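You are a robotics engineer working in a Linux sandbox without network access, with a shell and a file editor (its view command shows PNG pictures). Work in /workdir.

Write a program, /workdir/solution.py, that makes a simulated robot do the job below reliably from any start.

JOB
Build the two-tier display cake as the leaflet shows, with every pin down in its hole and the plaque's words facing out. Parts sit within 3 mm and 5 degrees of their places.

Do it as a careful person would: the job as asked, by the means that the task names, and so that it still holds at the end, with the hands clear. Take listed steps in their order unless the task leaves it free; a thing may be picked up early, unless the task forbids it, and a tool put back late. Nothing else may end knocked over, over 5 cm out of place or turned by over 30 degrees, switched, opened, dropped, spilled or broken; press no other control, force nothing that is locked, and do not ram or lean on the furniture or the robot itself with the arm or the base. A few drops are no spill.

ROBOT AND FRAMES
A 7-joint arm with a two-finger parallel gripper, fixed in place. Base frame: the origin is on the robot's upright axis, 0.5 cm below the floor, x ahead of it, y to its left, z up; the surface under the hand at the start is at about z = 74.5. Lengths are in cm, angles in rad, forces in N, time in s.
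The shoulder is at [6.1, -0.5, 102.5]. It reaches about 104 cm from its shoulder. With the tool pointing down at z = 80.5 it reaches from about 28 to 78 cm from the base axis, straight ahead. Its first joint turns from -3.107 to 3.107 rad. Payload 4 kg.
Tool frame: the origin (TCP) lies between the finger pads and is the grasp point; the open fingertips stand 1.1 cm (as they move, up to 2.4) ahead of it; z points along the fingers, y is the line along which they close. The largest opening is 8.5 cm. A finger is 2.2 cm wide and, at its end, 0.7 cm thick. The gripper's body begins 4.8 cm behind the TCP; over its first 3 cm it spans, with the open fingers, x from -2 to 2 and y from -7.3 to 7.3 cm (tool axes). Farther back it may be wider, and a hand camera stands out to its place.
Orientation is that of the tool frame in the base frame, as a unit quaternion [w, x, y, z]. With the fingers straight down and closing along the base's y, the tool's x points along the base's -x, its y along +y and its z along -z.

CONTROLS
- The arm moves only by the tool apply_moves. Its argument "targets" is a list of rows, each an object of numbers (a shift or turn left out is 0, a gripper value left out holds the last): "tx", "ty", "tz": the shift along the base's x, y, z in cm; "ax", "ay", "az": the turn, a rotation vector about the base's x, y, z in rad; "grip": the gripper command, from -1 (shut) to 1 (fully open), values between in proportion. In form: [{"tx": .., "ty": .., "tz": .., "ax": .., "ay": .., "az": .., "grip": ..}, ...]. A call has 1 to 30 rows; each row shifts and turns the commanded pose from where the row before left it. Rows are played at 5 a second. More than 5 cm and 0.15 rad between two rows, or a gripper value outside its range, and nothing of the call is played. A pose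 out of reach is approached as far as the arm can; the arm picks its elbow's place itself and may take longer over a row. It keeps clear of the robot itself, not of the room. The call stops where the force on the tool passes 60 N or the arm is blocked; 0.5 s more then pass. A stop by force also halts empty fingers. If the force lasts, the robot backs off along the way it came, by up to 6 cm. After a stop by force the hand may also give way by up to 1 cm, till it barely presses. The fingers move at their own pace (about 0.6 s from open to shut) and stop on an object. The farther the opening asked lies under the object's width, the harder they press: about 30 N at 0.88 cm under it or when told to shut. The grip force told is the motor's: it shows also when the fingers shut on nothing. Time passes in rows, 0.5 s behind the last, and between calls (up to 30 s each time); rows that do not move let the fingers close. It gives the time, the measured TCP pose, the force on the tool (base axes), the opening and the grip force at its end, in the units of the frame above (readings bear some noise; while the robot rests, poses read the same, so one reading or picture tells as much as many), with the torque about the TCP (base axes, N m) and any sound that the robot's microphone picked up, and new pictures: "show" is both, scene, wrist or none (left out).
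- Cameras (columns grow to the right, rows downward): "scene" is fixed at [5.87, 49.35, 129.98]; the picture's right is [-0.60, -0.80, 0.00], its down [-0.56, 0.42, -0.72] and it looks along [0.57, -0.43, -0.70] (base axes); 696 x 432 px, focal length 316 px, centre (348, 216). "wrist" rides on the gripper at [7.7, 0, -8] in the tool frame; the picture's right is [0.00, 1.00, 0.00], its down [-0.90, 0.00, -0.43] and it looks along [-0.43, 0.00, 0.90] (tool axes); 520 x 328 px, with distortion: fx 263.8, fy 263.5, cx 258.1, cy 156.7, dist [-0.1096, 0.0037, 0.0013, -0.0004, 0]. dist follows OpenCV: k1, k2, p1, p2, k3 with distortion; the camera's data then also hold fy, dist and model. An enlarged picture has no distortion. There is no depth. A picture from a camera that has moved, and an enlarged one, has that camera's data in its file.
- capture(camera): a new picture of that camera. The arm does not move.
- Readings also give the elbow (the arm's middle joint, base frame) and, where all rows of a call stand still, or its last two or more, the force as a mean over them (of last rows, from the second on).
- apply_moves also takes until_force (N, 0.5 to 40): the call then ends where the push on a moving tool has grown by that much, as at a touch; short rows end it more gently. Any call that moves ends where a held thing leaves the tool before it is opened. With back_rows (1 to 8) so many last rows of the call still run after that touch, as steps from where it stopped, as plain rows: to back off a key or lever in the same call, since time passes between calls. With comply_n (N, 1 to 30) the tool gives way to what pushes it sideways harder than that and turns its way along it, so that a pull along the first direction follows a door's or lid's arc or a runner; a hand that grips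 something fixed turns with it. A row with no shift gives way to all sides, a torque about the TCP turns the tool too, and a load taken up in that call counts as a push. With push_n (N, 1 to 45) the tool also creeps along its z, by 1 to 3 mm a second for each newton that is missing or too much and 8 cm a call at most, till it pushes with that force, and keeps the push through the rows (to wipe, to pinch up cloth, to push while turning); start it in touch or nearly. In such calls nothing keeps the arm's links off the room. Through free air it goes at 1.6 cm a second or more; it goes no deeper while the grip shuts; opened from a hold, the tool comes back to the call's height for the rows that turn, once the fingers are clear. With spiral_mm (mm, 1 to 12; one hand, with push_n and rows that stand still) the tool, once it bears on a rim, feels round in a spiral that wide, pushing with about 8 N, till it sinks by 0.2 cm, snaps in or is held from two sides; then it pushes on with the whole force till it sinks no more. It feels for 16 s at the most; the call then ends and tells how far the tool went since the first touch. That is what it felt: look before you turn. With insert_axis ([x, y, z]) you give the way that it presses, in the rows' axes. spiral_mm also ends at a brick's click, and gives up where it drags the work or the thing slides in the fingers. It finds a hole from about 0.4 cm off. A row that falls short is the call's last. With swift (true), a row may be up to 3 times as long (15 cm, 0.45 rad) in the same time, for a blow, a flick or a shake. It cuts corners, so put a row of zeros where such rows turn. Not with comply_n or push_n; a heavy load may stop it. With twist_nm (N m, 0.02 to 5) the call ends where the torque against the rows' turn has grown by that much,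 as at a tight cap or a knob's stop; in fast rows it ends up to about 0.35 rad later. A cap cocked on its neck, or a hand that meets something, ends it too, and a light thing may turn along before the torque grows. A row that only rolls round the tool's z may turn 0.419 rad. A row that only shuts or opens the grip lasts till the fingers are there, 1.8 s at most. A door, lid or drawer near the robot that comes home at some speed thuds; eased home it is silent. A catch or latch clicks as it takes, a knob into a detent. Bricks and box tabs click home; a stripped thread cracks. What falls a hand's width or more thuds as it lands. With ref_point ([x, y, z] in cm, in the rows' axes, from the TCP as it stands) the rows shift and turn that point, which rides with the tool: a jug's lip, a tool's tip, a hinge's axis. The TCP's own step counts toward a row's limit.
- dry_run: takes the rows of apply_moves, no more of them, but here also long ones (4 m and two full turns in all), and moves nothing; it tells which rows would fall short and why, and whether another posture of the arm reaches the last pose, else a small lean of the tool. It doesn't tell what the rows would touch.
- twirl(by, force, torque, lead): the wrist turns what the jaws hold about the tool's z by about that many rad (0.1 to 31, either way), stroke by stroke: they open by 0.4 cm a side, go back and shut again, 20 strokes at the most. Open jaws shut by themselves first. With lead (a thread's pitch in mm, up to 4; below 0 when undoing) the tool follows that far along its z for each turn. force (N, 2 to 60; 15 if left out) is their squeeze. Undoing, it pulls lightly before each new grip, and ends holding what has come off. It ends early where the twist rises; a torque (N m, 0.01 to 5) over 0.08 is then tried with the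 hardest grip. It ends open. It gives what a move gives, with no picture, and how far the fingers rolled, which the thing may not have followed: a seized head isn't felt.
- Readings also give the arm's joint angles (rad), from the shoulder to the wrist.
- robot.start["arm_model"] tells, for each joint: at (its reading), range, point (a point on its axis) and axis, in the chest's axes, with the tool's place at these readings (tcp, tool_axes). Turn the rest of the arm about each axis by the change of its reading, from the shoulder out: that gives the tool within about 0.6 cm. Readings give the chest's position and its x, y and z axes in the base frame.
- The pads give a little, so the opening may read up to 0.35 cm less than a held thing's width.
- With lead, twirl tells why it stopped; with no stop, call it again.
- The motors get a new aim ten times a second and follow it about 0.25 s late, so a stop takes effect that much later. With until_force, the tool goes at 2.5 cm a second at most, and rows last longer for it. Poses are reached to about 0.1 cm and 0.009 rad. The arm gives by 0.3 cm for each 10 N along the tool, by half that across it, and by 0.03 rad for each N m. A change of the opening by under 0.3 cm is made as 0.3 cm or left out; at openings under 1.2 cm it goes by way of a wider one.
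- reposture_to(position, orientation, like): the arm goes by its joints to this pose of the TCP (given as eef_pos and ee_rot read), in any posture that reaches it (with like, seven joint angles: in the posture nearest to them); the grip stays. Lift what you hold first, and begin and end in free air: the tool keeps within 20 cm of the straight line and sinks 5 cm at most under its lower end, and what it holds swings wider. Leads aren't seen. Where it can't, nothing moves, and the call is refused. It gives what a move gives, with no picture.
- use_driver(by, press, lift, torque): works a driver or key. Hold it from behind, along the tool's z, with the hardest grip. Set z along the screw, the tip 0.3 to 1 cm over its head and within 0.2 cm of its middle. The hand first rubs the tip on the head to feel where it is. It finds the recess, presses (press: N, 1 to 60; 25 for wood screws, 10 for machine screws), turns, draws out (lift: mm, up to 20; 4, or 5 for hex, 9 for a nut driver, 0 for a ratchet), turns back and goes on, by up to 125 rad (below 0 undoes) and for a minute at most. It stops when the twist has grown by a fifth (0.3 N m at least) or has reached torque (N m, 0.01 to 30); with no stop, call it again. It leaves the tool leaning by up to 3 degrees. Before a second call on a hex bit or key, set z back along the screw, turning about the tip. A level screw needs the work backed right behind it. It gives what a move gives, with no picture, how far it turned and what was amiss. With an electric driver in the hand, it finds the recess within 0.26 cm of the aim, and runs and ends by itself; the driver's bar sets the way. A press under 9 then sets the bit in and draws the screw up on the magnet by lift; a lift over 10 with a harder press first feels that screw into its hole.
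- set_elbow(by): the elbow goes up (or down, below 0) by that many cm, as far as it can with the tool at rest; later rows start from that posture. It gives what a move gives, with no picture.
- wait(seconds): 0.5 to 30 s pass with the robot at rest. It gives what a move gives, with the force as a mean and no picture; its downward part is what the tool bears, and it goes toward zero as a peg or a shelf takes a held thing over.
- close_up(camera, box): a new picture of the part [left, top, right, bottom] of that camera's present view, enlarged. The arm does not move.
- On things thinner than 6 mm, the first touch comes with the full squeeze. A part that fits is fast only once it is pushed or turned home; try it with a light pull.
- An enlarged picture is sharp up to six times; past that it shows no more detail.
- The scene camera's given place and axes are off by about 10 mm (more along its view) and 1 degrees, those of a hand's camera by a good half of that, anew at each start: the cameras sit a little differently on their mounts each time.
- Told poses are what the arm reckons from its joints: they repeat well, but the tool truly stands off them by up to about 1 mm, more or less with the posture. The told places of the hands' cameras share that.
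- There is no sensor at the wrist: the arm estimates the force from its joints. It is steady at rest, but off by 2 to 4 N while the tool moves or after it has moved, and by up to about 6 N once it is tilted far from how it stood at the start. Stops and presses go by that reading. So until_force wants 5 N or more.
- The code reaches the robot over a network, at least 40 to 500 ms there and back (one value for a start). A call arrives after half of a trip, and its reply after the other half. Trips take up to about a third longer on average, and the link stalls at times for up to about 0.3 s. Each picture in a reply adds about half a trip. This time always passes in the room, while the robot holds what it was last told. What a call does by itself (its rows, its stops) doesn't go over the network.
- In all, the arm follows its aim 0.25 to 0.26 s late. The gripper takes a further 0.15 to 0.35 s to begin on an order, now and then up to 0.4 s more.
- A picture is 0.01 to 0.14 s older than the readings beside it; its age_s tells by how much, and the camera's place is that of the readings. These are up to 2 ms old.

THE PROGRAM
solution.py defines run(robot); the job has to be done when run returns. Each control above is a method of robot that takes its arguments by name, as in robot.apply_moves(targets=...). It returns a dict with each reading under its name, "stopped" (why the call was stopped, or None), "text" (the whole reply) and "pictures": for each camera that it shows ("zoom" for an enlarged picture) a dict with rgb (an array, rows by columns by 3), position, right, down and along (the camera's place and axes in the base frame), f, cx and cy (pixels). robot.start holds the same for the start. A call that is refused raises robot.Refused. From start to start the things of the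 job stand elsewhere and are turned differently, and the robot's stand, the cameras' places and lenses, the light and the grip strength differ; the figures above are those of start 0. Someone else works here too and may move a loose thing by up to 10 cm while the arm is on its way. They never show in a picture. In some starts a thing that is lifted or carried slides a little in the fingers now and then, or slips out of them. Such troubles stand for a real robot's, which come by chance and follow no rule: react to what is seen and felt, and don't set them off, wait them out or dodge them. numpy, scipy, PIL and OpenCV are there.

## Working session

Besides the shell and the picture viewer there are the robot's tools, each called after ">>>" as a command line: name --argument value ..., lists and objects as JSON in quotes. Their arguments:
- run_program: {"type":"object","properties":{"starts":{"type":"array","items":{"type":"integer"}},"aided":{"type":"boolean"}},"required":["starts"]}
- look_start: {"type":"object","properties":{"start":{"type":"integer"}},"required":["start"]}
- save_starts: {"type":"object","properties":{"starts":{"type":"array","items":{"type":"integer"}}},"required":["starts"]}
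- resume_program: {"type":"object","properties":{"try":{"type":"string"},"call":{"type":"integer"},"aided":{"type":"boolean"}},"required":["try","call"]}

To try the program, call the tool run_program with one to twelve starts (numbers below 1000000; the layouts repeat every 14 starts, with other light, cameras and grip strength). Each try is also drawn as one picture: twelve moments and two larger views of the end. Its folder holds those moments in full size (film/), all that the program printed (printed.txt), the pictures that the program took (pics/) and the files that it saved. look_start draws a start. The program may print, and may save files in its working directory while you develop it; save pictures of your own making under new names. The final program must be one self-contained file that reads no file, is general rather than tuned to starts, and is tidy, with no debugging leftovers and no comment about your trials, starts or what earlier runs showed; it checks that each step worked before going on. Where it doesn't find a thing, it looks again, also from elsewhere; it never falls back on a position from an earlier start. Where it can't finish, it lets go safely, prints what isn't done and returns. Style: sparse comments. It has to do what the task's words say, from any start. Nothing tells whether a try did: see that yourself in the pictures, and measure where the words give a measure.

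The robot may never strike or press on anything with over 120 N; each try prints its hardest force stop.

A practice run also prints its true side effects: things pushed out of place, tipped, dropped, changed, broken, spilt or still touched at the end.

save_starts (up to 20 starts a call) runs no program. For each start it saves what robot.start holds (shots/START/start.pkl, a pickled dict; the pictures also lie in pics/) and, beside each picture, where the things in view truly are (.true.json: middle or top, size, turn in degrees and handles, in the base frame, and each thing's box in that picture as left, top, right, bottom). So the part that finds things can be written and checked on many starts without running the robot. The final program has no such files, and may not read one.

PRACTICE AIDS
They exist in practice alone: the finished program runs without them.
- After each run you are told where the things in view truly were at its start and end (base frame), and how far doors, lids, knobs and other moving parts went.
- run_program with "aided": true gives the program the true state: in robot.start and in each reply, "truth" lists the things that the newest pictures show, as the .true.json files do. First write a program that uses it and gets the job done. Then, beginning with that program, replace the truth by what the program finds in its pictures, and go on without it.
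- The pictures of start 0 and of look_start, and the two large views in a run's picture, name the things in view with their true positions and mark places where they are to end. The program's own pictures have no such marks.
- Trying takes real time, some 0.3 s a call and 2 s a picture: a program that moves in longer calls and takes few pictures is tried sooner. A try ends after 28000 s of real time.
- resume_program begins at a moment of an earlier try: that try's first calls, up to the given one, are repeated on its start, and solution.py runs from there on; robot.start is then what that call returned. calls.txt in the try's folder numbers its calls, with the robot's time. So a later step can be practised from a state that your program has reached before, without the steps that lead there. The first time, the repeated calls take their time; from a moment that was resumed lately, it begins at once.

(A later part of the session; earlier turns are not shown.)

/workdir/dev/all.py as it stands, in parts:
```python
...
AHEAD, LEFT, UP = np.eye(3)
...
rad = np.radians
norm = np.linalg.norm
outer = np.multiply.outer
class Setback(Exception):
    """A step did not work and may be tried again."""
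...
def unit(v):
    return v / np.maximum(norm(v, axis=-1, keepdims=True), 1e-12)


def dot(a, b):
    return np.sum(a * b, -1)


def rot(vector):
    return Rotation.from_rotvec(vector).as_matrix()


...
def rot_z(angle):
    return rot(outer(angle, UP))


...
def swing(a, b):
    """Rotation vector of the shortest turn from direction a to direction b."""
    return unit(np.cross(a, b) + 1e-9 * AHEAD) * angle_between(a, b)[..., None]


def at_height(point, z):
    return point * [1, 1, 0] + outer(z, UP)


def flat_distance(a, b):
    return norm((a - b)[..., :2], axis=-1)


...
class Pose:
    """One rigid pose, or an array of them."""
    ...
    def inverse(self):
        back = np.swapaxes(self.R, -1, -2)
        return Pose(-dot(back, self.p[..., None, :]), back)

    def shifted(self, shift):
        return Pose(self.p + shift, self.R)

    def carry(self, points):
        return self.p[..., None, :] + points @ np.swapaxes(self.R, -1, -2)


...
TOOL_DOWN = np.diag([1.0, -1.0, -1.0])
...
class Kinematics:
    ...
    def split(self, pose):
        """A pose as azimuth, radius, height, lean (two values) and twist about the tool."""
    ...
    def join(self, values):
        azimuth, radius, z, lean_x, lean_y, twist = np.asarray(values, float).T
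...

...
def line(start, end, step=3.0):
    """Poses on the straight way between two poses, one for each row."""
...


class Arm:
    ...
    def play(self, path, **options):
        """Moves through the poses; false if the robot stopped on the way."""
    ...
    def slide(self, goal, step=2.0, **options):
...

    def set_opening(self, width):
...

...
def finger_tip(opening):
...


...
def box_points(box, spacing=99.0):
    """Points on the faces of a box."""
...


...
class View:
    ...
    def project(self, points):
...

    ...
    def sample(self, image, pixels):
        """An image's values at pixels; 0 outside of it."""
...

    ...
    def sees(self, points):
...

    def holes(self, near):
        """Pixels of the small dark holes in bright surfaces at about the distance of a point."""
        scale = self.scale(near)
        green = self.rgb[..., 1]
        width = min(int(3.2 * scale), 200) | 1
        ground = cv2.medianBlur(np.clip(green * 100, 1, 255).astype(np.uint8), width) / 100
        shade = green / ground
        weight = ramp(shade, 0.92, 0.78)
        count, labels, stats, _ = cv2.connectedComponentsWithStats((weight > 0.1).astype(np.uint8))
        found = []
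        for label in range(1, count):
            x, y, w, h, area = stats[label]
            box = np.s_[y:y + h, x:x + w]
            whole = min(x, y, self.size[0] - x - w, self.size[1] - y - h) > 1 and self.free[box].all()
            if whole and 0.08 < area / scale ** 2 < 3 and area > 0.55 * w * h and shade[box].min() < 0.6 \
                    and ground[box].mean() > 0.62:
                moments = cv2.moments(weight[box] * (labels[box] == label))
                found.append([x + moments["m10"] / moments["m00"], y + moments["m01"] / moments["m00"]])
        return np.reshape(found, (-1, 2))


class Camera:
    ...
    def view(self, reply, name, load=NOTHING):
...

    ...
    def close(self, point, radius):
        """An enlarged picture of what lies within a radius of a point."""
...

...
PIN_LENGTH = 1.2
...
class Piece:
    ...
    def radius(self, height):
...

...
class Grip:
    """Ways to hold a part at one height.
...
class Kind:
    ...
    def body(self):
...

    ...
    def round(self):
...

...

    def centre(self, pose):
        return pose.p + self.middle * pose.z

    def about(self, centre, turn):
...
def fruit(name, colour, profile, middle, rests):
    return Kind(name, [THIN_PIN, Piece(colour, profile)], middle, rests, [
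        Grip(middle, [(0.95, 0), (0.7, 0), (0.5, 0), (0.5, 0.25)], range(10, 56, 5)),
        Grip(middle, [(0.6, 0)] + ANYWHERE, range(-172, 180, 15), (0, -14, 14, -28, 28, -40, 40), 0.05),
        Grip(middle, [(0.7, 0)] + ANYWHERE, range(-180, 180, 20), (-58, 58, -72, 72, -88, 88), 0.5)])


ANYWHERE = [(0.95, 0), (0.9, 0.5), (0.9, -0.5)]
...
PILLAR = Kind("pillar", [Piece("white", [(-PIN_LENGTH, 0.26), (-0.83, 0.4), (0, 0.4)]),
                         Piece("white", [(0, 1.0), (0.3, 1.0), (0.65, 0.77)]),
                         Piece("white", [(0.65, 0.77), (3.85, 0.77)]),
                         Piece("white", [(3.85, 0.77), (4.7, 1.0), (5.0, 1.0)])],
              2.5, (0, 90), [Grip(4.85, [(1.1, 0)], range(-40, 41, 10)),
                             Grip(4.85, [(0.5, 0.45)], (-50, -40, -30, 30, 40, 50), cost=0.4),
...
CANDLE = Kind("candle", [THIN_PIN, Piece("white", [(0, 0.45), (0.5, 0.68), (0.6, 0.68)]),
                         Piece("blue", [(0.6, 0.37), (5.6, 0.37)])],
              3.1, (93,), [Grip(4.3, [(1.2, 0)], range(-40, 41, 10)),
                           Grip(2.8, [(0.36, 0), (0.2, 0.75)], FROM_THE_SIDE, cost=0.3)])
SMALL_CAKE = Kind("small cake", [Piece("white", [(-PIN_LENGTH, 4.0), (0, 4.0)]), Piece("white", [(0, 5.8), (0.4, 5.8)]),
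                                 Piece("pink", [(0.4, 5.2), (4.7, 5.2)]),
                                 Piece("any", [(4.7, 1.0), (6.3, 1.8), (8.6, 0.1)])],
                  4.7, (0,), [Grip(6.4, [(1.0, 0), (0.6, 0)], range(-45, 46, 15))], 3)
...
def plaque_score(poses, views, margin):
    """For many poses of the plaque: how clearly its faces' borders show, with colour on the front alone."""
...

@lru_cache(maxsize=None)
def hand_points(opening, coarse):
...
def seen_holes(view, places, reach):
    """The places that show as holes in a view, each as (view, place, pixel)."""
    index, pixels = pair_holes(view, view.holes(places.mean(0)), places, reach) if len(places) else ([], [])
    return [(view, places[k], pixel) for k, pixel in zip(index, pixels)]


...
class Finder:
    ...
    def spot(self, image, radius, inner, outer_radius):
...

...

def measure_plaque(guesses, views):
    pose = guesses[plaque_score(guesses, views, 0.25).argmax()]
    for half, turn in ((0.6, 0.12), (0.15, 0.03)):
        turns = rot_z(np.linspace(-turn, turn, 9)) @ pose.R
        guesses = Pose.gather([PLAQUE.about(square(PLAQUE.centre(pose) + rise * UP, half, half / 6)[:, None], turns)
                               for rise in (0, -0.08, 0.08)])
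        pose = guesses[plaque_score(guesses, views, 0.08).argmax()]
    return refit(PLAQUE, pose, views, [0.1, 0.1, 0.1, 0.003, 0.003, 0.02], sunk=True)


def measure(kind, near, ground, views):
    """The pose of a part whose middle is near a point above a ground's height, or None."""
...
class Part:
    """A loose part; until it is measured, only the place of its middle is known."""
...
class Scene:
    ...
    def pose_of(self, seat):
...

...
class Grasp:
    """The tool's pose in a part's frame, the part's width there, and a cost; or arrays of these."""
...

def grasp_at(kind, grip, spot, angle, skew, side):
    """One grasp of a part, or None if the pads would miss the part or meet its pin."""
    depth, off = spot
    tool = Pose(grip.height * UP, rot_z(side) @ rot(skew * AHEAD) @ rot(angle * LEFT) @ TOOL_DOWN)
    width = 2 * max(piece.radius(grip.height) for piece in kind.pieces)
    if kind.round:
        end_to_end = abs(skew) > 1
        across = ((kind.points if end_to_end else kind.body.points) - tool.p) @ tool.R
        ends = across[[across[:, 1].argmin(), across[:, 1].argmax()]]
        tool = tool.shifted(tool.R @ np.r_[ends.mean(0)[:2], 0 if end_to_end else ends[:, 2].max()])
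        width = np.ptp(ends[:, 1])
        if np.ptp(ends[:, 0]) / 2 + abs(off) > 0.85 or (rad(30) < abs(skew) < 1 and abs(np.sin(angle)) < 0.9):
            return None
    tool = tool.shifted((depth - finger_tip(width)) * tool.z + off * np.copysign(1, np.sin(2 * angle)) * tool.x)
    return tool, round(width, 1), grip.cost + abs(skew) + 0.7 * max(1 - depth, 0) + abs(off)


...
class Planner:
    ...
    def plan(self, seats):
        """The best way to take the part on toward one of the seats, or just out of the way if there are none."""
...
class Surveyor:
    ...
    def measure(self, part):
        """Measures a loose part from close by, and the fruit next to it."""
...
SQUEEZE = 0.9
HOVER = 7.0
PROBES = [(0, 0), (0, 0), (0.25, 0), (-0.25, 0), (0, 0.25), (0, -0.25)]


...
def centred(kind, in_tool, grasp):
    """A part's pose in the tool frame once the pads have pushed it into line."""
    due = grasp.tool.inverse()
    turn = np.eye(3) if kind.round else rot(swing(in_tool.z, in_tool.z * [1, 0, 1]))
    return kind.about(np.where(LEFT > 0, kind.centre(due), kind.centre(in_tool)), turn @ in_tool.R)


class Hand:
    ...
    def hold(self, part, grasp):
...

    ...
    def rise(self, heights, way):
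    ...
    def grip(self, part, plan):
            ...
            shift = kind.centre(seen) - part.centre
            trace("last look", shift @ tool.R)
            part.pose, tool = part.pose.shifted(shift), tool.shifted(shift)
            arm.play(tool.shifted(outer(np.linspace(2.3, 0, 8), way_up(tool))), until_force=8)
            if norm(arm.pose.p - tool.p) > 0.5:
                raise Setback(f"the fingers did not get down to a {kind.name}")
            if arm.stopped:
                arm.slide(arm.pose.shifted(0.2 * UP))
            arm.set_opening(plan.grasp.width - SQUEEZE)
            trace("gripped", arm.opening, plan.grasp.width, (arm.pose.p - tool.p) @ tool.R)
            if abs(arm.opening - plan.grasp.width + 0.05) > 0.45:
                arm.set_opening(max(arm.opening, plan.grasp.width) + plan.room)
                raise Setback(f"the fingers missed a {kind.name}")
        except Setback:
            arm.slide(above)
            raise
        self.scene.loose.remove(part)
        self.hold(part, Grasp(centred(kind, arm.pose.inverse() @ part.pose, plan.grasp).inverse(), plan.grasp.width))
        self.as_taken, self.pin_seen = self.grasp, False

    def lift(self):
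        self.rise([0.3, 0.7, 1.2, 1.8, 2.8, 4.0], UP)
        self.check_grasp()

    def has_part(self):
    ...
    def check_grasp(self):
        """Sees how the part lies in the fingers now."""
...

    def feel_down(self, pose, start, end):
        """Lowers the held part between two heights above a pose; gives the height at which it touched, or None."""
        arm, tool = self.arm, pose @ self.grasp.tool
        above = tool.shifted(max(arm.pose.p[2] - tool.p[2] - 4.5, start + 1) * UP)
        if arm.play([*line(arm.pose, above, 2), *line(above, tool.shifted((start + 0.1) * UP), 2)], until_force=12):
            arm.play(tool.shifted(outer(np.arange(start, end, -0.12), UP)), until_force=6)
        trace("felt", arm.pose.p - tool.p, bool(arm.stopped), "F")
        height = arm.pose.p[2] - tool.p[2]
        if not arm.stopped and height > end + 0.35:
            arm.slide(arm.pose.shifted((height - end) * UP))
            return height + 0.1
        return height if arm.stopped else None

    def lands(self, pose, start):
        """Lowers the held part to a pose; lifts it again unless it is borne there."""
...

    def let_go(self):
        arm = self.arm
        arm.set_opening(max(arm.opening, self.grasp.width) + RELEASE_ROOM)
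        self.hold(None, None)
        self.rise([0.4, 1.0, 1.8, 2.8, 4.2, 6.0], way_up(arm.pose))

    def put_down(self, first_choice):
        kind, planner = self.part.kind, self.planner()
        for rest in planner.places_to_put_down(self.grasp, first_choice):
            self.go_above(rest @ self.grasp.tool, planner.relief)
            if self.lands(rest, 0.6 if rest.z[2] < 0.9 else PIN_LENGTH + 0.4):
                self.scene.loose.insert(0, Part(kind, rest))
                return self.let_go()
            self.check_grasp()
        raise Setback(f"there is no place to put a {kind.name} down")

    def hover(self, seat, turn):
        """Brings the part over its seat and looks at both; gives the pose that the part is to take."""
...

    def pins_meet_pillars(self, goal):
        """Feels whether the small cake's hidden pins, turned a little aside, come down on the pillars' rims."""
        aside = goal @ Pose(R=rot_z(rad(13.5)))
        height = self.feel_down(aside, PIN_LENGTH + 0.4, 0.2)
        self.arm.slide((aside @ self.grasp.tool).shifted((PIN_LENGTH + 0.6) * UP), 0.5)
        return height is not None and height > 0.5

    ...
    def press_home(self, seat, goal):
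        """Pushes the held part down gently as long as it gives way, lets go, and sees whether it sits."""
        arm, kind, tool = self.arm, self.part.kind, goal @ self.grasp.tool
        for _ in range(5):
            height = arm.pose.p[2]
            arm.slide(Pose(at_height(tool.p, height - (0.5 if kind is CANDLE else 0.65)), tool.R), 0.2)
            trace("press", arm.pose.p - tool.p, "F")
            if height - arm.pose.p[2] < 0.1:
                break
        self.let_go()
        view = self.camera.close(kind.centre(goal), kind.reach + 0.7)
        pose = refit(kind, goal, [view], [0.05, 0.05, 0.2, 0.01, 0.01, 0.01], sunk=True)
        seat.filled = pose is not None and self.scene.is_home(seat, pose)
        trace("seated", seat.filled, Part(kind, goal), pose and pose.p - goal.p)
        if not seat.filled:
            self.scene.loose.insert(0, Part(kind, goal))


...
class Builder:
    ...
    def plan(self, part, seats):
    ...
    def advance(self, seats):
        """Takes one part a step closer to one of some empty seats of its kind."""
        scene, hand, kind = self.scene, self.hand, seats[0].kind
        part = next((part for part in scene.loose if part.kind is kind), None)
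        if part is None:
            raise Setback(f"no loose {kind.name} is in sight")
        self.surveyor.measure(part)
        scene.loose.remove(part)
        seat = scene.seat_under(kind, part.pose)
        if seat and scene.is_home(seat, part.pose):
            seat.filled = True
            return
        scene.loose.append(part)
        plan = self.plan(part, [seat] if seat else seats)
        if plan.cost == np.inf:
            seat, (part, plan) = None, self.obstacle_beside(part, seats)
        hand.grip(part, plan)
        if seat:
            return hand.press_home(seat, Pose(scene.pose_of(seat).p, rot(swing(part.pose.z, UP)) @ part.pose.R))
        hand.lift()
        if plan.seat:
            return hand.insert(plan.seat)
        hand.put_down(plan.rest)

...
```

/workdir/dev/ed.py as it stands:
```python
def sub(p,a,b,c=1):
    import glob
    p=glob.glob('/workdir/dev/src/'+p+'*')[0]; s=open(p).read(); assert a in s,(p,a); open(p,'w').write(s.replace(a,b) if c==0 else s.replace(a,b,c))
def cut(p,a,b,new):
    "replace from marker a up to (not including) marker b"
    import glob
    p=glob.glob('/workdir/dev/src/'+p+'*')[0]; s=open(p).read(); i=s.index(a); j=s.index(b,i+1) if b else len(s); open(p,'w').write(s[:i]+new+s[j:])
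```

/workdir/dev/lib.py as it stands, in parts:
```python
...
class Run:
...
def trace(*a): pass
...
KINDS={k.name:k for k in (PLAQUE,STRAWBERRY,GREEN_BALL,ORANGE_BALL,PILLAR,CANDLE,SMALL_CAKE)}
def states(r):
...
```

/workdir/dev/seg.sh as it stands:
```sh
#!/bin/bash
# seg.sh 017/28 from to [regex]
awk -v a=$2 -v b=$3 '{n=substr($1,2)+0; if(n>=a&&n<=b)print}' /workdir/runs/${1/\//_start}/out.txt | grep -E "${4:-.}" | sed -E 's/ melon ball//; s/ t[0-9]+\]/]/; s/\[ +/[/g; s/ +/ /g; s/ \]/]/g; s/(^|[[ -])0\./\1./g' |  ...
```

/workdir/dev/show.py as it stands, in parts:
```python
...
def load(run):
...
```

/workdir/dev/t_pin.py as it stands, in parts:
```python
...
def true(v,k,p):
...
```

```bash
cd /workdir/dev && python3 - <<'EOF'
from ed import *
cut('80_','def grasp_at(','@lru_cache','''def fruit_between_pads(kind, tool, depth, off):
    """Where, in a tool's axes, the pads meet a fruit and how wide it is there: by its body, or else end to end."""
    for points in (kind.body.points, kind.points):
        across = tool.inverse().carry(points)
        ends = across[[across[:, 1].argmin(), across[:, 1].argmax()]]
        middle, (aside, width, deeper) = np.r_[ends.mean(0)[:2], ends[:, 2].max()], np.ptp(ends, axis=0)
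        x, y, z = (tool.inverse().carry(outer(np.linspace(-PIN_LENGTH, 0, 13), UP)) - middle).T
        pin_in_the_way = (abs(y) > width / 2) & (abs(x - off) < 1.45) & (z < depth + 0.35)
        if aside / 2 + abs(off) < 0.85 and np.hypot(aside, deeper) < 0.33 * width and not pin_in_the_way.any():
            return middle, width
    return None, 0


def grasp_at(kind, grip, spot, angle, skew, side):
    """One grasp of a part, or None if the pads would not hold it."""
    depth, off = spot[0], spot[1] * np.copysign(1, np.sin(2 * angle))
    tool = Pose(grip.height * UP, rot_z(side) @ rot(skew * AHEAD) @ rot(angle * LEFT) @ TOOL_DOWN)
    middle, width = np.zeros(3), kind.width(grip.height)
    if kind.round:
        middle, width = fruit_between_pads(kind, tool, depth, off)
    if middle is None:
        return None
    tool = tool @ Pose(middle + [off, 0, depth - finger_tip(width)])
    return tool, round(width, 1), grip.cost + abs(skew) + 0.7 * max(1 - depth, 0) + abs(off)


''')
sub('40_','''    def centre(self, pose):
        return pose.p + self.middle * pose.z
''','''    def width(self, height):
        return 2 * max(piece.radius(height) for piece in self.pieces)

    def centre(self, pose):
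        return pose.p + self.middle * pose.z
''')
sub('40_','''Grip(middle, [(0.7, 0)] + ANYWHERE, range(-180, 180, 20), (-58, 58, -72, 72, -88, 88), 0.5)])''',
'''Grip(middle, [(0.7, 0), (0.45, 0)] + ANYWHERE, range(-180, 180, 20), (-50, 50, -60, 60, -72, 72, -88, 88), 0.5)])''')
sub('90_','''    turn = np.eye(3) if kind.round else rot(swing(in_tool.z, in_tool.z * [1, 0, 1]))''',
'''    turn = rot(swing(in_tool.z, in_tool.z * [1, 0, 1])) if kind in (PILLAR, CANDLE) else np.eye(3)''')
sub('90_','''            arm.set_opening(plan.grasp.width - SQUEEZE)
''','''            narrowest = kind.width(kind.middle) if kind.round else plan.grasp.width
            arm.set_opening(narrowest - SQUEEZE)
''')
sub('90_','''            if abs(arm.opening - plan.grasp.width + 0.05) > 0.45:''','''            if not narrowest - 0.5 < arm.opening < plan.grasp.width + 0.45:''')
sub('90_','''        self.hold(part, Grasp(centred(kind, arm.pose.inverse() @ part.pose, plan.grasp).inverse(), plan.grasp.width))
''','''        in_tool = centred(kind, arm.pose.inverse() @ part.pose, plan.grasp)
        self.hold(part, Grasp(in_tool.inverse(), min(plan.grasp.width, arm.opening + 0.25)))
''')
sub('90_','''PROBES = [(0, 0), (0, 0), (0.25, 0), (-0.25, 0), (0, 0.25), (0, -0.25)]
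''','''ON_THE_RIM = PIN_LENGTH + 0.12
PROBES = [[(0, 0)], [(0, 0), (0.27, 0), (-0.27, 0)], [(0.14, 0.24), (0.14, -0.24), (-0.14, -0.24), (-0.14, 0.24)],
          [(0, 0), (0.52, 0), (-0.52, 0)]]
''')
cut('90_','    def feel_down(','    def let_go(','''    def feel_down(self, pose, start):
        """Lowers the held part to a pose, gently from a height on; gives the height at which it touched."""
        arm, tool, end = self.arm, pose @ self.grasp.tool, -1.0
        above = tool.shifted(max(arm.pose.p[2] - tool.p[2] - 4.5, start + 0.2) * UP)
        if arm.play([*line(arm.pose, above, 2), *line(above, tool.shifted((start + 0.1) * UP), 2)], until_force=12):
            arm.play(tool.shifted(outer(np.arange(start, end, -0.12), UP)), until_force=6)
        trace("felt", arm.pose.p - tool.p, bool(arm.stopped), "F")
        height = arm.pose.p[2] - tool.p[2]
        if not arm.stopped and height > end + 0.35:
            arm.slide(arm.pose.shifted((height - end) * UP))
            return height + 0.1
        return height if arm.stopped else np.inf

    def press(self, pose):
        """Pushes the held part gently down toward a pose as long as it gives way; gives the height that is left."""
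        arm, tool = self.arm, pose @ self.grasp.tool
        for _ in range(6):
            height = arm.pose.p[2]
            arm.slide(Pose(at_height(tool.p, height - (0.5 if self.part.kind is CANDLE else 0.65)), tool.R), 0.2)
            trace("press", arm.pose.p - tool.p, "F")
            if height - arm.pose.p[2] < 0.1:
                break
        return arm.pose.p[2] - tool.p[2]

''')
sub('90_','''    def lift(self):
        self.rise([0.3, 0.7, 1.2, 1.8, 2.8, 4.0], UP)
        self.check_grasp()
''','''    def lift(self):
        self.rise([0.3, 0.7, 1.2, 1.8, 2.8, 4.0], UP)
''')
sub('90_','''            if self.lands(rest, 0.6 if rest.z[2] < 0.9 else PIN_LENGTH + 0.4):
                self.scene.loose.insert(0, Part(kind, rest))
                return self.let_go()
            self.check_grasp()''','''            if self.feel_down(rest, 0.7 if rest.z[2] < 0.9 else PIN_LENGTH + 0.5) < 0.72:
                self.scene.loose.insert(0, Part(kind, rest))
                return self.let_go()
            self.lift()
            self.check_grasp()''')
sub('90_','''        hand.lift()
''','''        hand.lift()
        hand.check_grasp()
''')
cut('90_','    def pins_meet_pillars(','        view = self.camera.close(kind.centre(goal)','''    def find_hidden_pins(self, seat):
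        """The turn in which the small cake's pins, set a little aside, meet the pillars' rims; and at what height."""
        found = []
        for turn in rad([0, 60]):
            found.append((self.feel_down(self.hover(seat, turn) @ Pose(R=rot_z(rad(13.5))), PIN_LENGTH + 0.9), turn))
            self.lift()
            if found[-1][0] == np.inf:
                raise Setback("the small cake finds no pillars under it")
            if found[-1][0] > PIN_LENGTH - 0.15:
                break
        return max(found)

    def insert(self, seat):
        """Feels for the seat's hole with the pin, at first where it is seen and then around that place."""
        arm, kind = self.arm, self.part.kind
        rim, turn = self.find_hidden_pins(seat) if kind is SMALL_CAKE else (ON_THE_RIM, 0.0)
        for offsets in PROBES:
            seen = self.hover(seat, turn)
            if not self.pin_seen:
                raise Setback(f"the pin of a {kind.name} does not point down")
            across = unit(at_height(arm.pose.y, 0))
            for goal in seen.shifted(offsets @ np.array([np.cross(UP, across), across])):
                depth = rim - self.feel_down(goal, rim + 0.4)
                if depth > 0.2:
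                    depth = rim - self.press(goal)
                if depth > (0.25 if kind is CANDLE else 0.7):  # a candle that sticks would lift the small cake
                    return self.leave(seat, goal)
                arm.slide(arm.pose.shifted((0.5 + max(depth, 0)) * UP), 0.4)
            self.lift()
        raise Setback(f"a {kind.name} does not go into its seat")

    def leave(self, seat, goal):
        """Lets the part go in its seat and sees whether it is home."""
        kind = self.part.kind
        self.let_go()
''')
sub('90_','''            return hand.press_home(seat, Pose(scene.pose_of(seat).p, rot(swing(part.pose.z, UP)) @ part.pose.R))''',
'''            goal = Pose(scene.pose_of(seat).p, rot(swing(part.pose.z, UP)) @ part.pose.R)
            hand.press(goal)
            return hand.leave(seat, goal)''')
sub('30_','def holes(self, near):','def holes(self, near, dimmest=0.62):')
sub('30_','ground[box].mean() > 0.62','ground[box].mean() > dimmest')
sub('70_','view.holes(places.mean(0)), places','view.holes(places.mean(0), 0.25), places')
sub('74_','''def measure_plaque(guesses, views):''','''def words_in_front(pose, view):
    """Above 0 if a view shows the plaque's red face where its front is, or its plain one where its back is."""
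    face = pose.carry(box_points([0, 0, -3, 3, 0.6, 2.5], 0.2))
    red, green, _ = view.sample(view.rgb, view.project(face)).T
    redness = np.percentile((red - green) / (red + green + 0.02), 70)
    facing = np.clip(2 * dot(unit(view.origin - pose.p), pose.x), -1, 1)
    return view.sees(face).mean() * facing * np.clip(redness - 0.16, -0.08, 0.12)


def measure_plaque(guesses, views):''')
sub('74_','''        pose = guesses[plaque_score(guesses, views, 0.08).argmax()]
''','''        pose = guesses[plaque_score(guesses, views, 0.08).argmax()]
        if sum(words_in_front(pose, view) for view in views) < 0:
            pose = pose @ Pose(R=rot_z(np.pi))
''')
EOF
cd /workdir; grep -h "felt\|press" runs/021_start3[1468]/out.txt | awk '{print $4}' | sort | uniq -c; dev/seg.sh 021/31 0 2000 'felt|press|seated' | sed -n '1,45p' | cut -c1-110; for k in orange straw; do python3 dev/t_mc.py $k 100 0; done
```

```text
    149 felt
    114 press
[61 p28] felt [-.01 .07 .27] True F[.7 -.9 2.]
[62 p28] press [.01 .08 .26] F[-1.9 .2 12.6]
[65 p29] seated True plaque [52.54 17.04 78.74] tilt .0 [.03 .03 -.25]
[83 p34] felt [.01 -.05 -.18] True F[-1.2 -1.3 1.2]
[104 p41] felt [-.01 .01 .16] True F[-.7 -2.7 1.1]
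[105 p41] press [-.02 .01 .14] F[-2.5 -2.8 11.7]
[108 p42] seated True strawberry [56.22 17.26 83.97] tilt .0 <true [-.02 .04 -.12] tilt 0> [.03 .03 -.05]
[125 p47] felt [.03 -. -.22] True F[-1.1 -1. .5]
[148 p54] felt [-.01 .08 .39] True F[.8 -.9 1.3]
[149 p54] press [-.02 .08 .37] F[-1.6 -.2 9.1]
[152 p55] seated True strawberry [66.54 23.91 83.92] tilt .0 <true [-.14 .09 -.07] tilt 0> [. .02 -.09]
[169 p60] felt [.02 .07 -.17] True F[-.4 -.8 1.6]
[188 p65] felt [.05 .1 -.21] True F[.8 -1.4 1.]
[209 p72] felt [-.06 . .15] True F[-1.1 -.5 2.]
[210 p72] press [.01 -.03 .1] F[-2.2 -1.4 10.7]
[213 p73] seated True strawberry [67.2 11.75 84.04] tilt .0 <true [-. .05 -.19] tilt 0> [.01 -. -.15]
[233 p80] felt [-.01 .01 .25] True F[-.6 -1.3 1.1]
[234 p80] press [-.02 .02 .24] F[-3.4 -2.1 9.9]
[237 p81] seated True green [61.68 24.53 83.95] tilt .0 <true [-.08 .07 -.1] tilt 0> [-.01 -.04 -.01]
[258 p88] felt [-.02 -.03 .05] True F[-.7 -2.3 2.1]
[259 p88] press [-.01 -.03 .04] F[-4.9 -3.3 12.5]
[262 p89] seated True green [58.16 12.83 84.03] tilt .0 <true [-.06 -.03 -.18] tilt 0> [-.01 -.01 -.09]
[279 p94] felt [.02 .04 -.34] True F[2. -1.5 .9]
[300 p101] felt [.05 .04 .18] True F[1.3 -2.2 1.2]
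[301 p101] press [.04 .05 .18] F[1.4 -1.6 8.3]
[304 p102] seated True green [70.1 15.59 83.97] tilt .0 <true [. .11 -.12] tilt 0> [-.01 -.03 -.1]
[322 p107] felt [.04 -.01 -.26] True F[. .4 1.3]
[344 p114] felt [.04 .07 -.07] True F[-.1 .5 2.2]
[345 p114] press [.05 .06 -.07] F[-3. .9 9.8]
[348 p115] seated True orange [69.77 20.38 84.03] tilt .0 <true [.03 .12 -.18] tilt 0> [. .05 -.08]
[365 p120] felt [.01 .05 -.26] True F[1.4 -.9 1.8]
[388 p127] felt [-.06 .06 .19] True F[1.2 -1.7 2.5]
[389 p127] press [-.07 .06 .17] F[-2.4 -1.3 14.]
[392 p128] seated True orange [57.6 21.87 83.99] tilt .0 <true [-. .03 -.14] tilt 0> [.04 . -.04]
[412 p135] felt [.04 -.04 -.09] True F[-.3 -.4 1.4]
[413 p135] press [.04 -.03 -.1] F[-2.3 -2.9 10.5]
[416 p136] seated True orange [62.44 10.62 84.01] tilt .0 <true [-.04 .08 -.16] tilt 0> [-.04 -.04 -.13]
[433 p142] felt [.01 -.03 -.12] True F[-1. . .5]
[434 p142] press [. -.03 -.12] F[-1.2 -.8 9.8]
[437 p143] seated True pillar [61.65 14.49 85.23] tilt .0 <true [-.05 -.09 -.13] tilt 0> [.01 .03 -.21]
[456 p149] felt [.03 -.02 -.08] True F[-.8 -.6 1.4]
[457 p149] press [.02 -.02 -.09] F[-2.3 -2. 8.8]
[460 p150] seated True pillar [66.9 17.84 85.23] tilt .0 <true [-.1 .06 -.13] tilt 0> [.03 -.05 -.13]
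[477 p156] felt [-.06 .03 -.01] True F[.3 -.6 1.4]
[478 p156] press [.07 .1 .] F[-3.2 -1. 10.7]
28 11.0 180 R 62.0 leaflet [-10. -14.] 1 cost 11.68 lean 8 gamma -172 skew 0 gc 0.33 room 1.3 HOP [62
35 14.0 111 R 80.0 leaflet [ -4. -12.] 0.6 NONE
40 15.0 180 R 71.0 leaflet [ -9. -13.] 1 cost 11.05 lean 7 gamma 173 skew 0 gc 0.09 room 1.3 HOP [67.
35 15.0 180 R 81.0 leaflet [ -4. -13.] 0.6 NONE
38 15.0 180 R 77.0 leaflet [-3.  1.] 0.6 cost 12.57 lean 7 gamma 173 skew 0 gc 0.62 room 1.3 HOP [58.
36 11.0 60 R 51.0 leaflet [-28. -18.] 0.6 cost 6.66 lean 20 gamma -67 skew 28 gc 0.82 room 1.3 HOP [38
38 14.0 85 R 75.0 leaflet [-2. -5.] 0.6 NONE
34 11.0 144 R 64.0 leaflet [-14. -28.] 1 cost 13.18 lean 20 gamma 143 skew -28 gc 0.82 room 1.3 HOP [
36 11.0 60 R 48.0 leaflet [-28.  -6.] 0.6 NONE
39 11.0 111 R 64.0 leaflet [-17.   3.] 0.6 cost 10.70 lean 8 gamma 140 skew 72 gc 1.97 room 1.3 HOP [77
35 11.0 180 R 80.0 leaflet [-5. -6.] 0.6 NONE
32 14.0 180 R 46.0 leaflet [-33. -19.] 1 cost 10.47 lean 8 gamma -172 skew 0 gc 0.33 room 1.3 HOP [ 3
38 11.0 180 R 51.0 leaflet [-25. -14.] 1 cost 11.85 lean 7 gamma 173 skew 0 gc 0.33 room 1.3 HOP [40.
35 15.0 180 R 71.0 leaflet [-17.  11.] 1 cost 12.39 lean 7 gamma 173 skew 0 gc 0.33 room 1.3 HOP [29.
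28 11.0 111 R 45.0 leaflet [-30.  -8.] 0.6 NONE
60 none 6 tight 9 direct 15.0
28 11.0 110 R 62.0 leaflet [-10. -14.] 0.6 NONE
41 14.0 110 R 38.0 leaflet [-30. -26.] 0.6 cost 8.69 lean 11 gamma -120 skew 72 gc 2.14 room 1.3 HOP [ 
35 14.0 87 R 80.0 leaflet [ -4. -12.] 0.6 cost 6.54 lean 25 gamma -112 skew 0 gc 0.62 room 1.3 HOP [53
34 11.0 87 R 61.0 leaflet [-22.  -9.] 0.6 cost 8.55 lean 23 gamma 80 skew 50 gc 1.76 room 1.3 HOP [64.
34 13.3 87 R 53.0 leaflet [-28. -16.] 0.6 cost 7.50 lean 19 gamma -97 skew 14 gc 0.57 room 1.3 HOP [57
29 13.3 110 R 66.0 leaflet [-12. -25.] 0.6 cost 8.97 lean 11 gamma -120 skew 72 gc 2.14 room 1.3 HOP [ 
35 15.0 110 R 81.0 leaflet [ -4. -13.] 0.6 cost 9.81 lean 47 gamma -157 skew 0 gc 0.62 room 1.3 HOP [52
39 11.0 87 R 66.0 leaflet [-11.  -4.] 0.6 cost 7.87 lean 8 gamma 80 skew 50 gc 1.76 room 1.3 HOP [77.4
34 11.0 110 R 64.0 leaflet [-14. -28.] 0.6 cost 7.26 lean 17 gamma 98 skew -40 gc 1.03 room 1.3 HOP [57
36 11.0 87 R 48.0 leaflet [-28.  -6.] 0.6 NONE
39 11.0 110 R 64.0 leaflet [-17.   3.] 0.6 NONE
35 11.0 110 R 80.0 leaflet [-5. -6.] 0.6 NONE
38 11.0 110 R 51.0 leaflet [-25. -14.] 0.6 cost 9.40 lean 9 gamma 160 skew -72 gc 2.14 room 1.3 HOP [ 6
28 11.0 110 R 45.0 leaflet [-30.  -8.] 0.6 NONE
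53 none 5 tight 14 direct 8.0
```

```bash
cd /workdir/dev && python3 - <<'EOF'
from ed import *
sub('90_','''                if depth > (0.25 if kind is CANDLE else 0.7):  # a candle that sticks would lift the small cake
                    return self.leave(seat, goal)
                arm.slide(arm.pose.shifted((0.5 + max(depth, 0)) * UP), 0.4)
''','''                if depth > (0.25 if kind is CANDLE else 0.62):  # a candle that sticks would lift the small cake
                    return self.leave(seat, goal)
                if depth < -0.5:
                    break
                arm.slide(arm.pose.shifted((0.55 + max(depth, 0)) * UP), 0.4)
''')
EOF
cd /workdir; dev/seg.sh 021/40 525 575 | cut -c1-150; cat dev/t_st.py; cat > dev/t_pil.py <<'EOF'
from lib import *
import re
kn=sys.argv[2]; k=KINDS[kn]; TN={'pillar':'cake pillar','candle':'birthday candle'}[kn]; rows=[]
for d in sorted(glob.glob('/workdir/runs/'+sys.argv[1])):
    r=Run(os.path.basename(d))
    S=states(r)
    for j,s in enumerate(S):
        if s['tag']=='measured' and s['part'][0][0]==kn:
            p=Pose(*s['part'][0][1])
            if p.z[2]<.9: continue
            i=s['pic']; idx=[i]
            while r.L[idx[-1]-1][0]==r.L[i][0] and len(idx)<4: idx.append(idx[-1]-1)
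            V=[r.view(x) for x in idx]
            T=[t for v in V for t in (v.truth or []) if TN in t['name'] and 'centre' in t]
            prev=[Pose(*q) for n,q,m in S[j-1]['loose'] if n==kn]; near=k.centre(min(prev,key=lambda q:norm(q.p-p.p)))
            t=T and np.array(min(T,key=lambda t:norm(t['centre']-k.centre(p)))['centre'])
            q=measure(k,near,r.table,V)
            if not len(t) or flat_distance(t,p.p)>1.5: t=p.p*np.nan
            e=[(t-k.centre(x))[:2] if x else np.array([9,9]) for x in (p,q)]; rows.append(np.r_[e[0],e[1]])
            if q is None or norm(q.p-p.p)>.12 or norm(e[1])>.25: print(os.path.basename(d),s['n'],idx,'old',e[0],p.p[2]-r.table,'new',e[1],q and q.p[2]-r.table,'near',(t-near)[:2])
rows=np.array(rows); print(len(rows),np.nanmedian(abs(rows),0))
EOF
python3 dev/t_pil.py '0[12][178]_*' pillar
```

```text
[526 p167] gripped 1.95 2.0 [.02 .03 -.02]
[528 p168] in hand pillar [16.49 44.15 81.6] tilt .6 <true [.01 .14 .1] tilt 1> [.01 -.01 .06] [-. -.06 .]
[530 p169] in hand pillar [43.08 38.61 91.24] tilt .4 <true [.11 -.11 .06] tilt 1> [.01 .01 .07] [.32 -.08 -.05]
[531 p170] track 9 9 [-.15 . -.02] [.05 .05 .06 .08]
[533 p170] felt [.04 .12 -.3] True F[.3 -.8 .4]
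[534 p170] press [.04 .09 -.31] F[-1.1 -1.4 9.4]
[537 p171] seated True pillar [42.97 38.63 84.23] tilt .0 <true [.03 -.03 -.13] tilt 0> [-.05 .06 -.28]
[541 p173] measured pillar [42.23 22.87 77.16] tilt 1.0 <true [.06 .31 .54] tilt 0> 2
[541 p173] plan cost .03 lean 9 gamma 10 skew 0 gc .00 room 1.3 seat [1.8 -3.12 .]
[545 p174] last look [-.06 .05 .]
[547 p174] gripped 1.95 2.0 [.08 .01 .01]
[549 p175] in hand pillar [42.26 22.77 81.1] tilt 1.1 <true [.04 .42 .6] tilt 1> [.02 -.02 .12] [-.22 -.02 .03]
[552 p176] in hand pillar [39.21 43.63 91.56] tilt .6 <true [.19 -.34 .34] tilt 2> [-.02 -. -.15] [.47 .04 -.08]
[553 p177] track 9 9 [.01 -.03 -.03] [.06 .06 .06 .06]
[555 p177] felt [.13 .11 .88] True F[.5 -.4 -.1]
[559 p178] in hand pillar [39.26 43.58 91.1] tilt .8 <true [-.36 .32 .6] tilt 1> [.02 .02 .1] [-.41 -.04 .07]
[560 p179] track 9 9 [.08 .02 .] [.05 .07 .08 .1]
[562 p179] felt [.04 .05 .59] True F[.1 -.4 .7]
[563 p179] press [.06 .1 .58] F[-.5 -.1 9.3]
[566 p180] seated False pillar [39.32 43.6 84.25] tilt .0 <true [-1.22 -2.9 -.85] tilt 90> None
[574 p184] SETBACK a pillar is not where it was seen
from lib import *
# t_st.py cols crop run:call[,call] ...  overlays of the part in the state at a call on its pictures
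ims=[]
for a in sys.argv[3:]:
    n,cs=a.split(':'); r=Run(n.replace('/','_start')); S=states(r)
    for c in cs.split(','):
        s=[x for x in S if x['n']<=int(c) and x['part']][-1]; k=KINDS[s['part'][0][0]]; p=Pose(*s['part'][0][1])
        for i in range(s['pic']-(s['tag']=='measured'),s['pic']+1): ims.append(overlay(k,p,r.view(i),crop=int(sys.argv[2]) or None))
out(ims,int(sys.argv[1]),1)Traceback (most recent call last):
  File "/workdir/dev/t_pil.py", line 6, in <module>
    S=states(r)
  File "/workdir/dev/lib.py", line 58, in states
    if not hasattr(r,'S'): r.S,r.start=pickle.load(open(r.dir+'/state.pkl','rb')); r.kin=Kinematics(r.start)
                                                   ~~~~^^^^^^^^^^^^^^^^^^^^^^^^^
FileNotFoundError: [Errno 2] No such file or directory: '/workdir/runs/011_start14/state.pkl'
```

```bash
cd /workdir; sed -i 's|    r=Run(os.path.basename(d))|    if not os.path.exists(d+"/state.pkl"): continue\n    r=Run(os.path.basename(d))|' dev/t_pil.py; python3 dev/t_pil.py '0[12][1789]_*' pillar;  python3 dev/t_st.py 3 330 021/40:541,549
```

```text
Traceback (most recent call last):
  File "/workdir/dev/t_pil.py", line 16, in <module>
    prev=[Pose(*q) for n,q,m in S[j-1]['loose'] if n==kn]; near=k.centre(min(prev,key=lambda q:norm(q.p-p.p)))
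                                                                         ~~~^^^^^^^^^^^^^^^^^^^^^^^^^^^^^^^^^
ValueError: min() iterable argument is empty
```

View /workdir/dev/a.png

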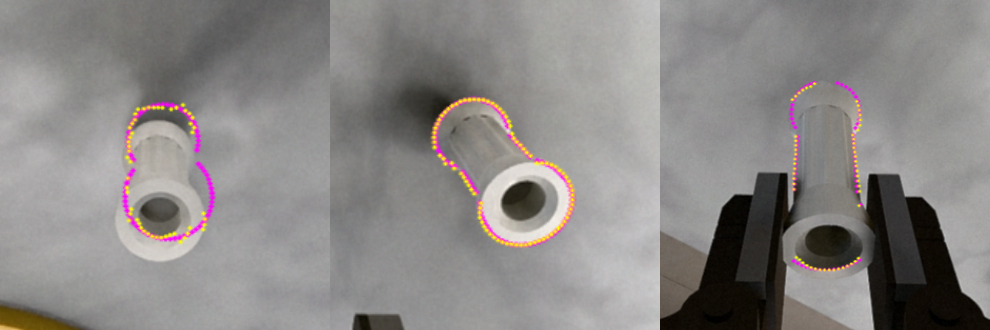

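```bash
cd /workdir; sed -i "s|if n==kn\]; near|if n==kn] or [p]; near|" dev/t_pil.py; sed -i "s|rows.append(np.r_\[e\[0\],e\[1\]\])|rows.append(np.r_[e[0],e[1],k.centre(p)[2]-near[2],flat_distance(p.p,near)])|; s|^print(len(rows).*|print(len(rows),np.nanmedian(abs(rows),0),np.percentile(rows[:,4:],[0,5,50,95,100],axis=0).T)|" dev/t_pil.py; python3 dev/t_pil.py '0[12][1789]_*' pillar; python3 dev/t_pil.py '0[12][1789]_*' candle; grep -n "def standing_pillars" -A14 dev/src/72_find.py;  grep -n "def standing_candles" -A12 dev/src/72_find.py
```

```text
021_start29 487 [160, 159] old [-0.2  -0.02] 7.576630009007374 new [9 9] None near [-0.2  -0.02]
021_start40 541 [173, 172] old [0.07 0.33] 0.7073290170863942 new [0.07 0.33] 0.7073289878797908 near [-0.08 -0.21]
43 [0.04 0.03 0.04 0.03 0.05 0.12]
017_start28 696 [225, 224] old [nan nan] 2.3458460018196803 new [9 9] None near [nan nan]
018_start30 653 [223, 222] old [nan nan] 2.3389466592188057 new [9 9] None near [nan nan]
018_start35 623 [202, 201] old [0.   0.06] 17.875265505235816 new [9 9] None near [-3.96 27.28]
021_start34 737 [238, 237, 236] old [0.09 0.06] 17.728556406521108 new [9 9] None near [ 5.37 28.11]
021_start34 762 [247, 246] old [ 0.09 -0.02] 17.775529748582173 new [9 9] None near [-0.43 30.91]
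021_start34 776 [251, 250] old [ 0.04 -0.01] 17.77194531603503 new [9 9] None near [-0.53 30.91]
021_start34 812 [262, 261] old [nan nan] 17.8296256988948 new [9 9] None near [nan nan]
021_start34 826 [266, 265] old [nan nan] 17.88081084458024 new [9 9] None near [nan nan]
021_start34 840 [270, 269] old [nan nan] 17.825937864671573 new [9 9] None near [nan nan]
021_start34 854 [274, 273] old [nan nan] 17.86177958889172 new [9 9] None near [nan nan]
021_start34 868 [278, 277] old [nan nan] 17.89251384696962 new [9 9] None near [nan nan]
021_start34 882 [282, 281] old [nan nan] 17.8650686377121 new [9 9] None near [nan nan]
021_start34 896 [286, 285] old [nan nan] 17.832468602438453 new [9 9] None near [nan nan]
021_start34 910 [290, 289] old [nan nan] 17.854896112208124 new [9 9] None near [nan nan]
021_start34 924 [294, 293] old [nan nan] 17.867010521409867 new [9 9] None near [nan nan]
021_start34 938 [298, 297] old [nan nan] 17.819575811100563 new [9 9] None near [nan nan]
021_start34 952 [302, 301] old [nan nan] 17.847026439493234 new [9 9] None near [nan nan]
021_start34 966 [306, 305] old [nan nan] 17.742251815359936 new [9 9] None near [nan nan]
021_start34 992 [315, 314] old [nan nan] 17.80585926083924 new [9 9] None near [nan nan]
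021_start34 1006 [319, 318] old [nan nan] 17.799773807959724 new [9 9] None near [nan nan]
021_start34 1020 [323, 322] old [nan nan] 17.80200446071062 new [9 9] None near [nan nan]
021_start34 1035 [327, 326] old [nan nan] 17.792405858159526 new [9 9] None near [nan nan]
021_start34 1071 [338, 337] old [nan nan] 17.832151695511484 new [9 9] None near [nan nan]
021_start34 1085 [342, 341] old [nan nan] 17.834994700818058 new [9 9] None near [nan nan]
021_start34 1099 [346, 345] old [nan nan] 17.697697052104147 new [9 9] None near [nan nan]
021_start36 676 [225, 224, 223] old [nan nan] 17.769029512763353 new [nan nan] 1.8671836316195822 near [nan nan]
021_start36 690 [229, 228] old [nan nan] 17.722427376208884 new [9 9] None near [nan nan]
73 [0.05 0.03 9.   9.   0.37 0.24]
142:    def standing_pillars(self):
143-        light = np.minimum(self.seen("light", 6.2), 1.3)
144-        rim = np.min([np.roll(light, np.rint(3 * heading(angle)[:2]).astype(int), (0, 1)) for angle in circle(8)], 0)
145-        plain = self.chart.ring_mean(self.seen("plain", 6.2), 1, 2) > 0.45
146-        return self.best((rim - self.chart.ring_mean(light, 0, 0.3)) * plain * (self.from_cake > 10), 0.15, 1.9, 3.7)
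147-
148-    def lying_pillars(self):
149-        return self.outlined(PILLAR, self.white_things(0.4, 1.0))
150-
151-    def standing_candles(self):
152-        return self.best(self.spot(self.seen("blue", 3.5, 5.4, 7.4), 0.3, 1, 2) * self.near_rack, 0.12, 2.5, 5.4)
153-
154-    def lying_candles(self):
155-        blue = self.chart.ring_mean(self.seen("blue", self.ground + 0.5) ** 3, 0, 2.4)
156-        return self.outlined(CANDLE, self.best(blue, 0.02, 4, self.ground))
151:    def standing_candles(self):
152-        return self.best(self.spot(self.seen("blue", 3.5, 5.4, 7.4), 0.3, 1, 2) * self.near_rack, 0.12, 2.5, 5.4)
153-
154-    def lying_candles(self):
155-        blue = self.chart.ring_mean(self.seen("blue", self.ground + 0.5) ** 3, 0, 2.4)
156-        return self.outlined(CANDLE, self.best(blue, 0.02, 4, self.ground))
157-
158-
```

```bash
cd /workdir; dev/seg.sh 021/34 700 1200 'seated|measured|SETB' | cut -c1-130 | sed -n '1,14p;36,60p'; dev/seg.sh 021/34 800 826 'press|felt|last|grip'; grep -h "seated .* candle" runs/021_start3[168]/out.txt | sed -E 's/.*seated (....).*(\[[^[]*)$/\1\2/' | tr -s ' ' | tr '\n' ' '
```

```text
[710 p228] seated True small cake [45.69 52.43 92.29] tilt .0 <true [.01 -.03 .21] tilt 0> [.01 .02 .18]
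[714 p230] measured candle [41.3 28.5 80.42] tilt .4 <true [-. -.19 -.07] tilt 0> 2
[731 p235] seated False candle [49.48 52.67 95.48] tilt .0 <true [.02 .03 .27] tilt 0> [-.02 .02 .23]
[737 p238] measured candle [49.41 52.64 95.66] tilt .2 <true [.1 .06 .09] tilt 0> 3
[741 p240] measured candle [48.87 10.96 80.51] tilt .3 <true [.02 .04 -.16] tilt 0> 2
[758 p245] seated False candle [43.6 55.56 95.46] tilt .0 <true [.1 -.06 .29] tilt 1> [.02 -.01 .24]
[762 p247] measured candle [43.61 55.52 95.71] tilt .3 <true [.09 -.02 .04] tilt 1> 2
[772 p249] seated False candle [43.6 55.56 95.46] tilt .0 <true [-. -.06 .29] tilt 0> [.02 -.02 .23]
[776 p251] measured candle [43.56 55.51 95.7] tilt .1 <true [.04 -.01 .05] tilt 0> 2
[786 p253] seated True candle [43.6 55.56 95.46] tilt .0 <true [-. -.06 .29] tilt 0> [. -.03 .18]
[790 p255] measured candle [44.1 24.79 80.42] tilt .2 <true [5.4 27.92 15.33] tilt 0> 2
[807 p260] seated False candle [42.15 52.12 95.49] tilt .0 <true [1.55 3.38 .26] tilt 0> [-.01 -.03 .29]
[812 p262] measured candle [42.09 52.08 95.76] tilt .3 <true [1.61 3.42 -.01] tilt 0> 2
[822 p264] seated False candle [42.15 52.12 95.49] tilt .0 <true [1.55 3.38 .26] tilt 0> [-.03 -.02 .24]
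[970 p308] measured candle [46.83 21. 80.32] tilt .4 <true [2.67 31.69 15.43] tilt 0> 2
[988 p313] seated False candle [44.11 49.01 95.5] tilt .0 <true [-.41 6.39 .25] tilt 0> [.01 .02 .31]
[992 p315] measured candle [44.06 48.97 95.74] tilt 1.0 <true [-.37 6.42 .01] tilt 0> 2
[1002 p317] seated False candle [44.11 49.01 95.5] tilt .0 <true [-.41 6.49 .25] tilt 0> [-.02 -.03 .32]
[1006 p319] measured candle [44.05 49.13 95.73] tilt .3 <true [-.35 6.37 .02] tilt 0> 2
[1016 p321] seated False candle [44.11 49.01 95.5] tilt .0 <true [-.41 6.49 .25] tilt 0> [-.04 .02 .23]
[1020 p323] measured candle [44.03 49.01 95.73] tilt .5 <true [-.34 6.48 .02] tilt 0> 2
[1031 p325] seated False candle [44.11 49.01 95.5] tilt .0 <true [-.41 6.49 .25] tilt 0> [.01 -.03 .35]
[1035 p327] measured candle [44.1 49.14 95.72] tilt .2 <true [-.4 6.36 .03] tilt 0> 2
[1045 p329] seated True candle [44.11 49.01 95.5] tilt .0 <true [-.41 6.49 .25] tilt 0> [-.05 .03 .21]
[1049 p331] measured candle [49.66 17.4 80.35] tilt .5 <true [-.16 35.3 15.4] tilt 0> 2
[1067 p336] seated False candle [47.87 49.46 95.45] tilt .0 <true [1.63 3.34 .3] tilt 0> [.03 -.02 .27]
[1071 p338] measured candle [47.86 49.43 95.76] tilt .4 <true [1.64 3.36 -.01] tilt 0> 2
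[1081 p340] seated False candle [47.87 49.46 95.45] tilt .0 <true [1.63 3.34 .3] tilt 0> [.05 -.02 .27]
[1085 p342] measured candle [47.83 49.45 95.77] tilt .3 <true [1.67 3.35 -.02] tilt 0> 2
[1095 p344] seated False candle [47.87 49.46 95.45] tilt .0 <true [1.63 3.34 .3] tilt 0> [.07 -. .29]
[1099 p346] measured candle [47.88 49.48 95.63] tilt .3 <true [1.62 3.33 .12] tilt 0> 2
[1103 p348] measured candle [52.44 13.84 80.32] tilt .3 <true [-2.94 38.96 15.43] tilt 0> 2
[1121 p353] seated True candle [47.4 55.93 95.53] tilt .0 <true [-3.7 -.53 .22] tilt 0> [-.04 -.04 .05]
[803 p259] felt [-.05 -.02 .38] True F[-.5 -.7 -1.3]
[804 p259] press [-.02 .02 .38] F[-2.8 -1.3 4.9]
[816 p263] last look [-. .01 -.02]
[818 p263] gripped .82 .7 [-.03 .05 .04]
[819 p263] press [-.07 -. .29] F[-1.6 -1.2 3.4]
True[0.02 0. 0.2 ] True[0.03 0.01 0.16] True[ 0.01 -0.02 0.05] True[-0. 0.03 0.07] True[-0.01 0.03 0.07] True[ 0. -0. 0.09] True[0.01 0.05 0.18] Fals[0.02 0. 0.23] Fals[ 0.02 -0.02 0.22] True[0.05 0.01 0.18] True[0.04 0. 0.17] True[ 0.12 -0.04 0.11] True[ 0.01 -0.02 -0.07] True[-0.01 0.01 0.13] True[-0. -0. 0.11] True[-0. -0.02 0.18] True[0.03 0.06 0.14] True[0.04 0.06 0.03] True[0.05 0.04 0.17] 
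```

```bash
cd /workdir; cat > dev/t_z.py <<'EOF'
import re,glob,sys,numpy as np
np.set_printoptions(precision=2,suppress=True,linewidth=200)
V=lambda s:np.array(s.split(),float); D={}
for d in sorted(glob.glob('/workdir/runs/'+sys.argv[1]+'/out.txt')):
    pr=None; R={}
    for l in open(d):
        m=re.search(r'press \[(.*?)\]',l)
        if m: pr=V(m[1])[2]
        m=re.search(r'seated \w+ (\w+).*?(?:<true \[(.*?)\].*>)? \[([^[]*?)\]$',l.strip())
        if m:
            t=V(m[2]) if m[2] else np.full(3,np.nan); t=t if np.linalg.norm(t)<1 else t*np.nan
            R.setdefault(m[1],[]).append([pr,V(m[3])[2],t[2]])
    print(d[14:25],' '.join(f'{k[:3]}{np.nanmedian(v,0)}' for k,v in R.items() if k not in('orange','plaque')).replace('  ',' ').replace('0.','.'))
    for k,v in R.items(): D.setdefault(k,[]).append(np.nanmedian(v,0))
for k,v in D.items(): print(k,'press/seen/true',np.nanmedian(v,0),np.nanstd(v,0))
EOF
python3 dev/t_z.py '0[12][178]_*' 2>/dev/null; python3 - <<'EOF'
import json
for t in json.load(open('/workdir/shots/28/pics/000_scene.true.json')): 
    if any(k in t['name'] for k in('cake','candle')): print({k:v for k,v in t.items() if k not in('box',)})
EOF
```

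```text
011_start14 Traceback (most recent call last):
  File "<stdin>", line 3, in <module>
  File "<stdin>", line 3, in <genexpr>
TypeError: string indices must be integers, not 'str'
```

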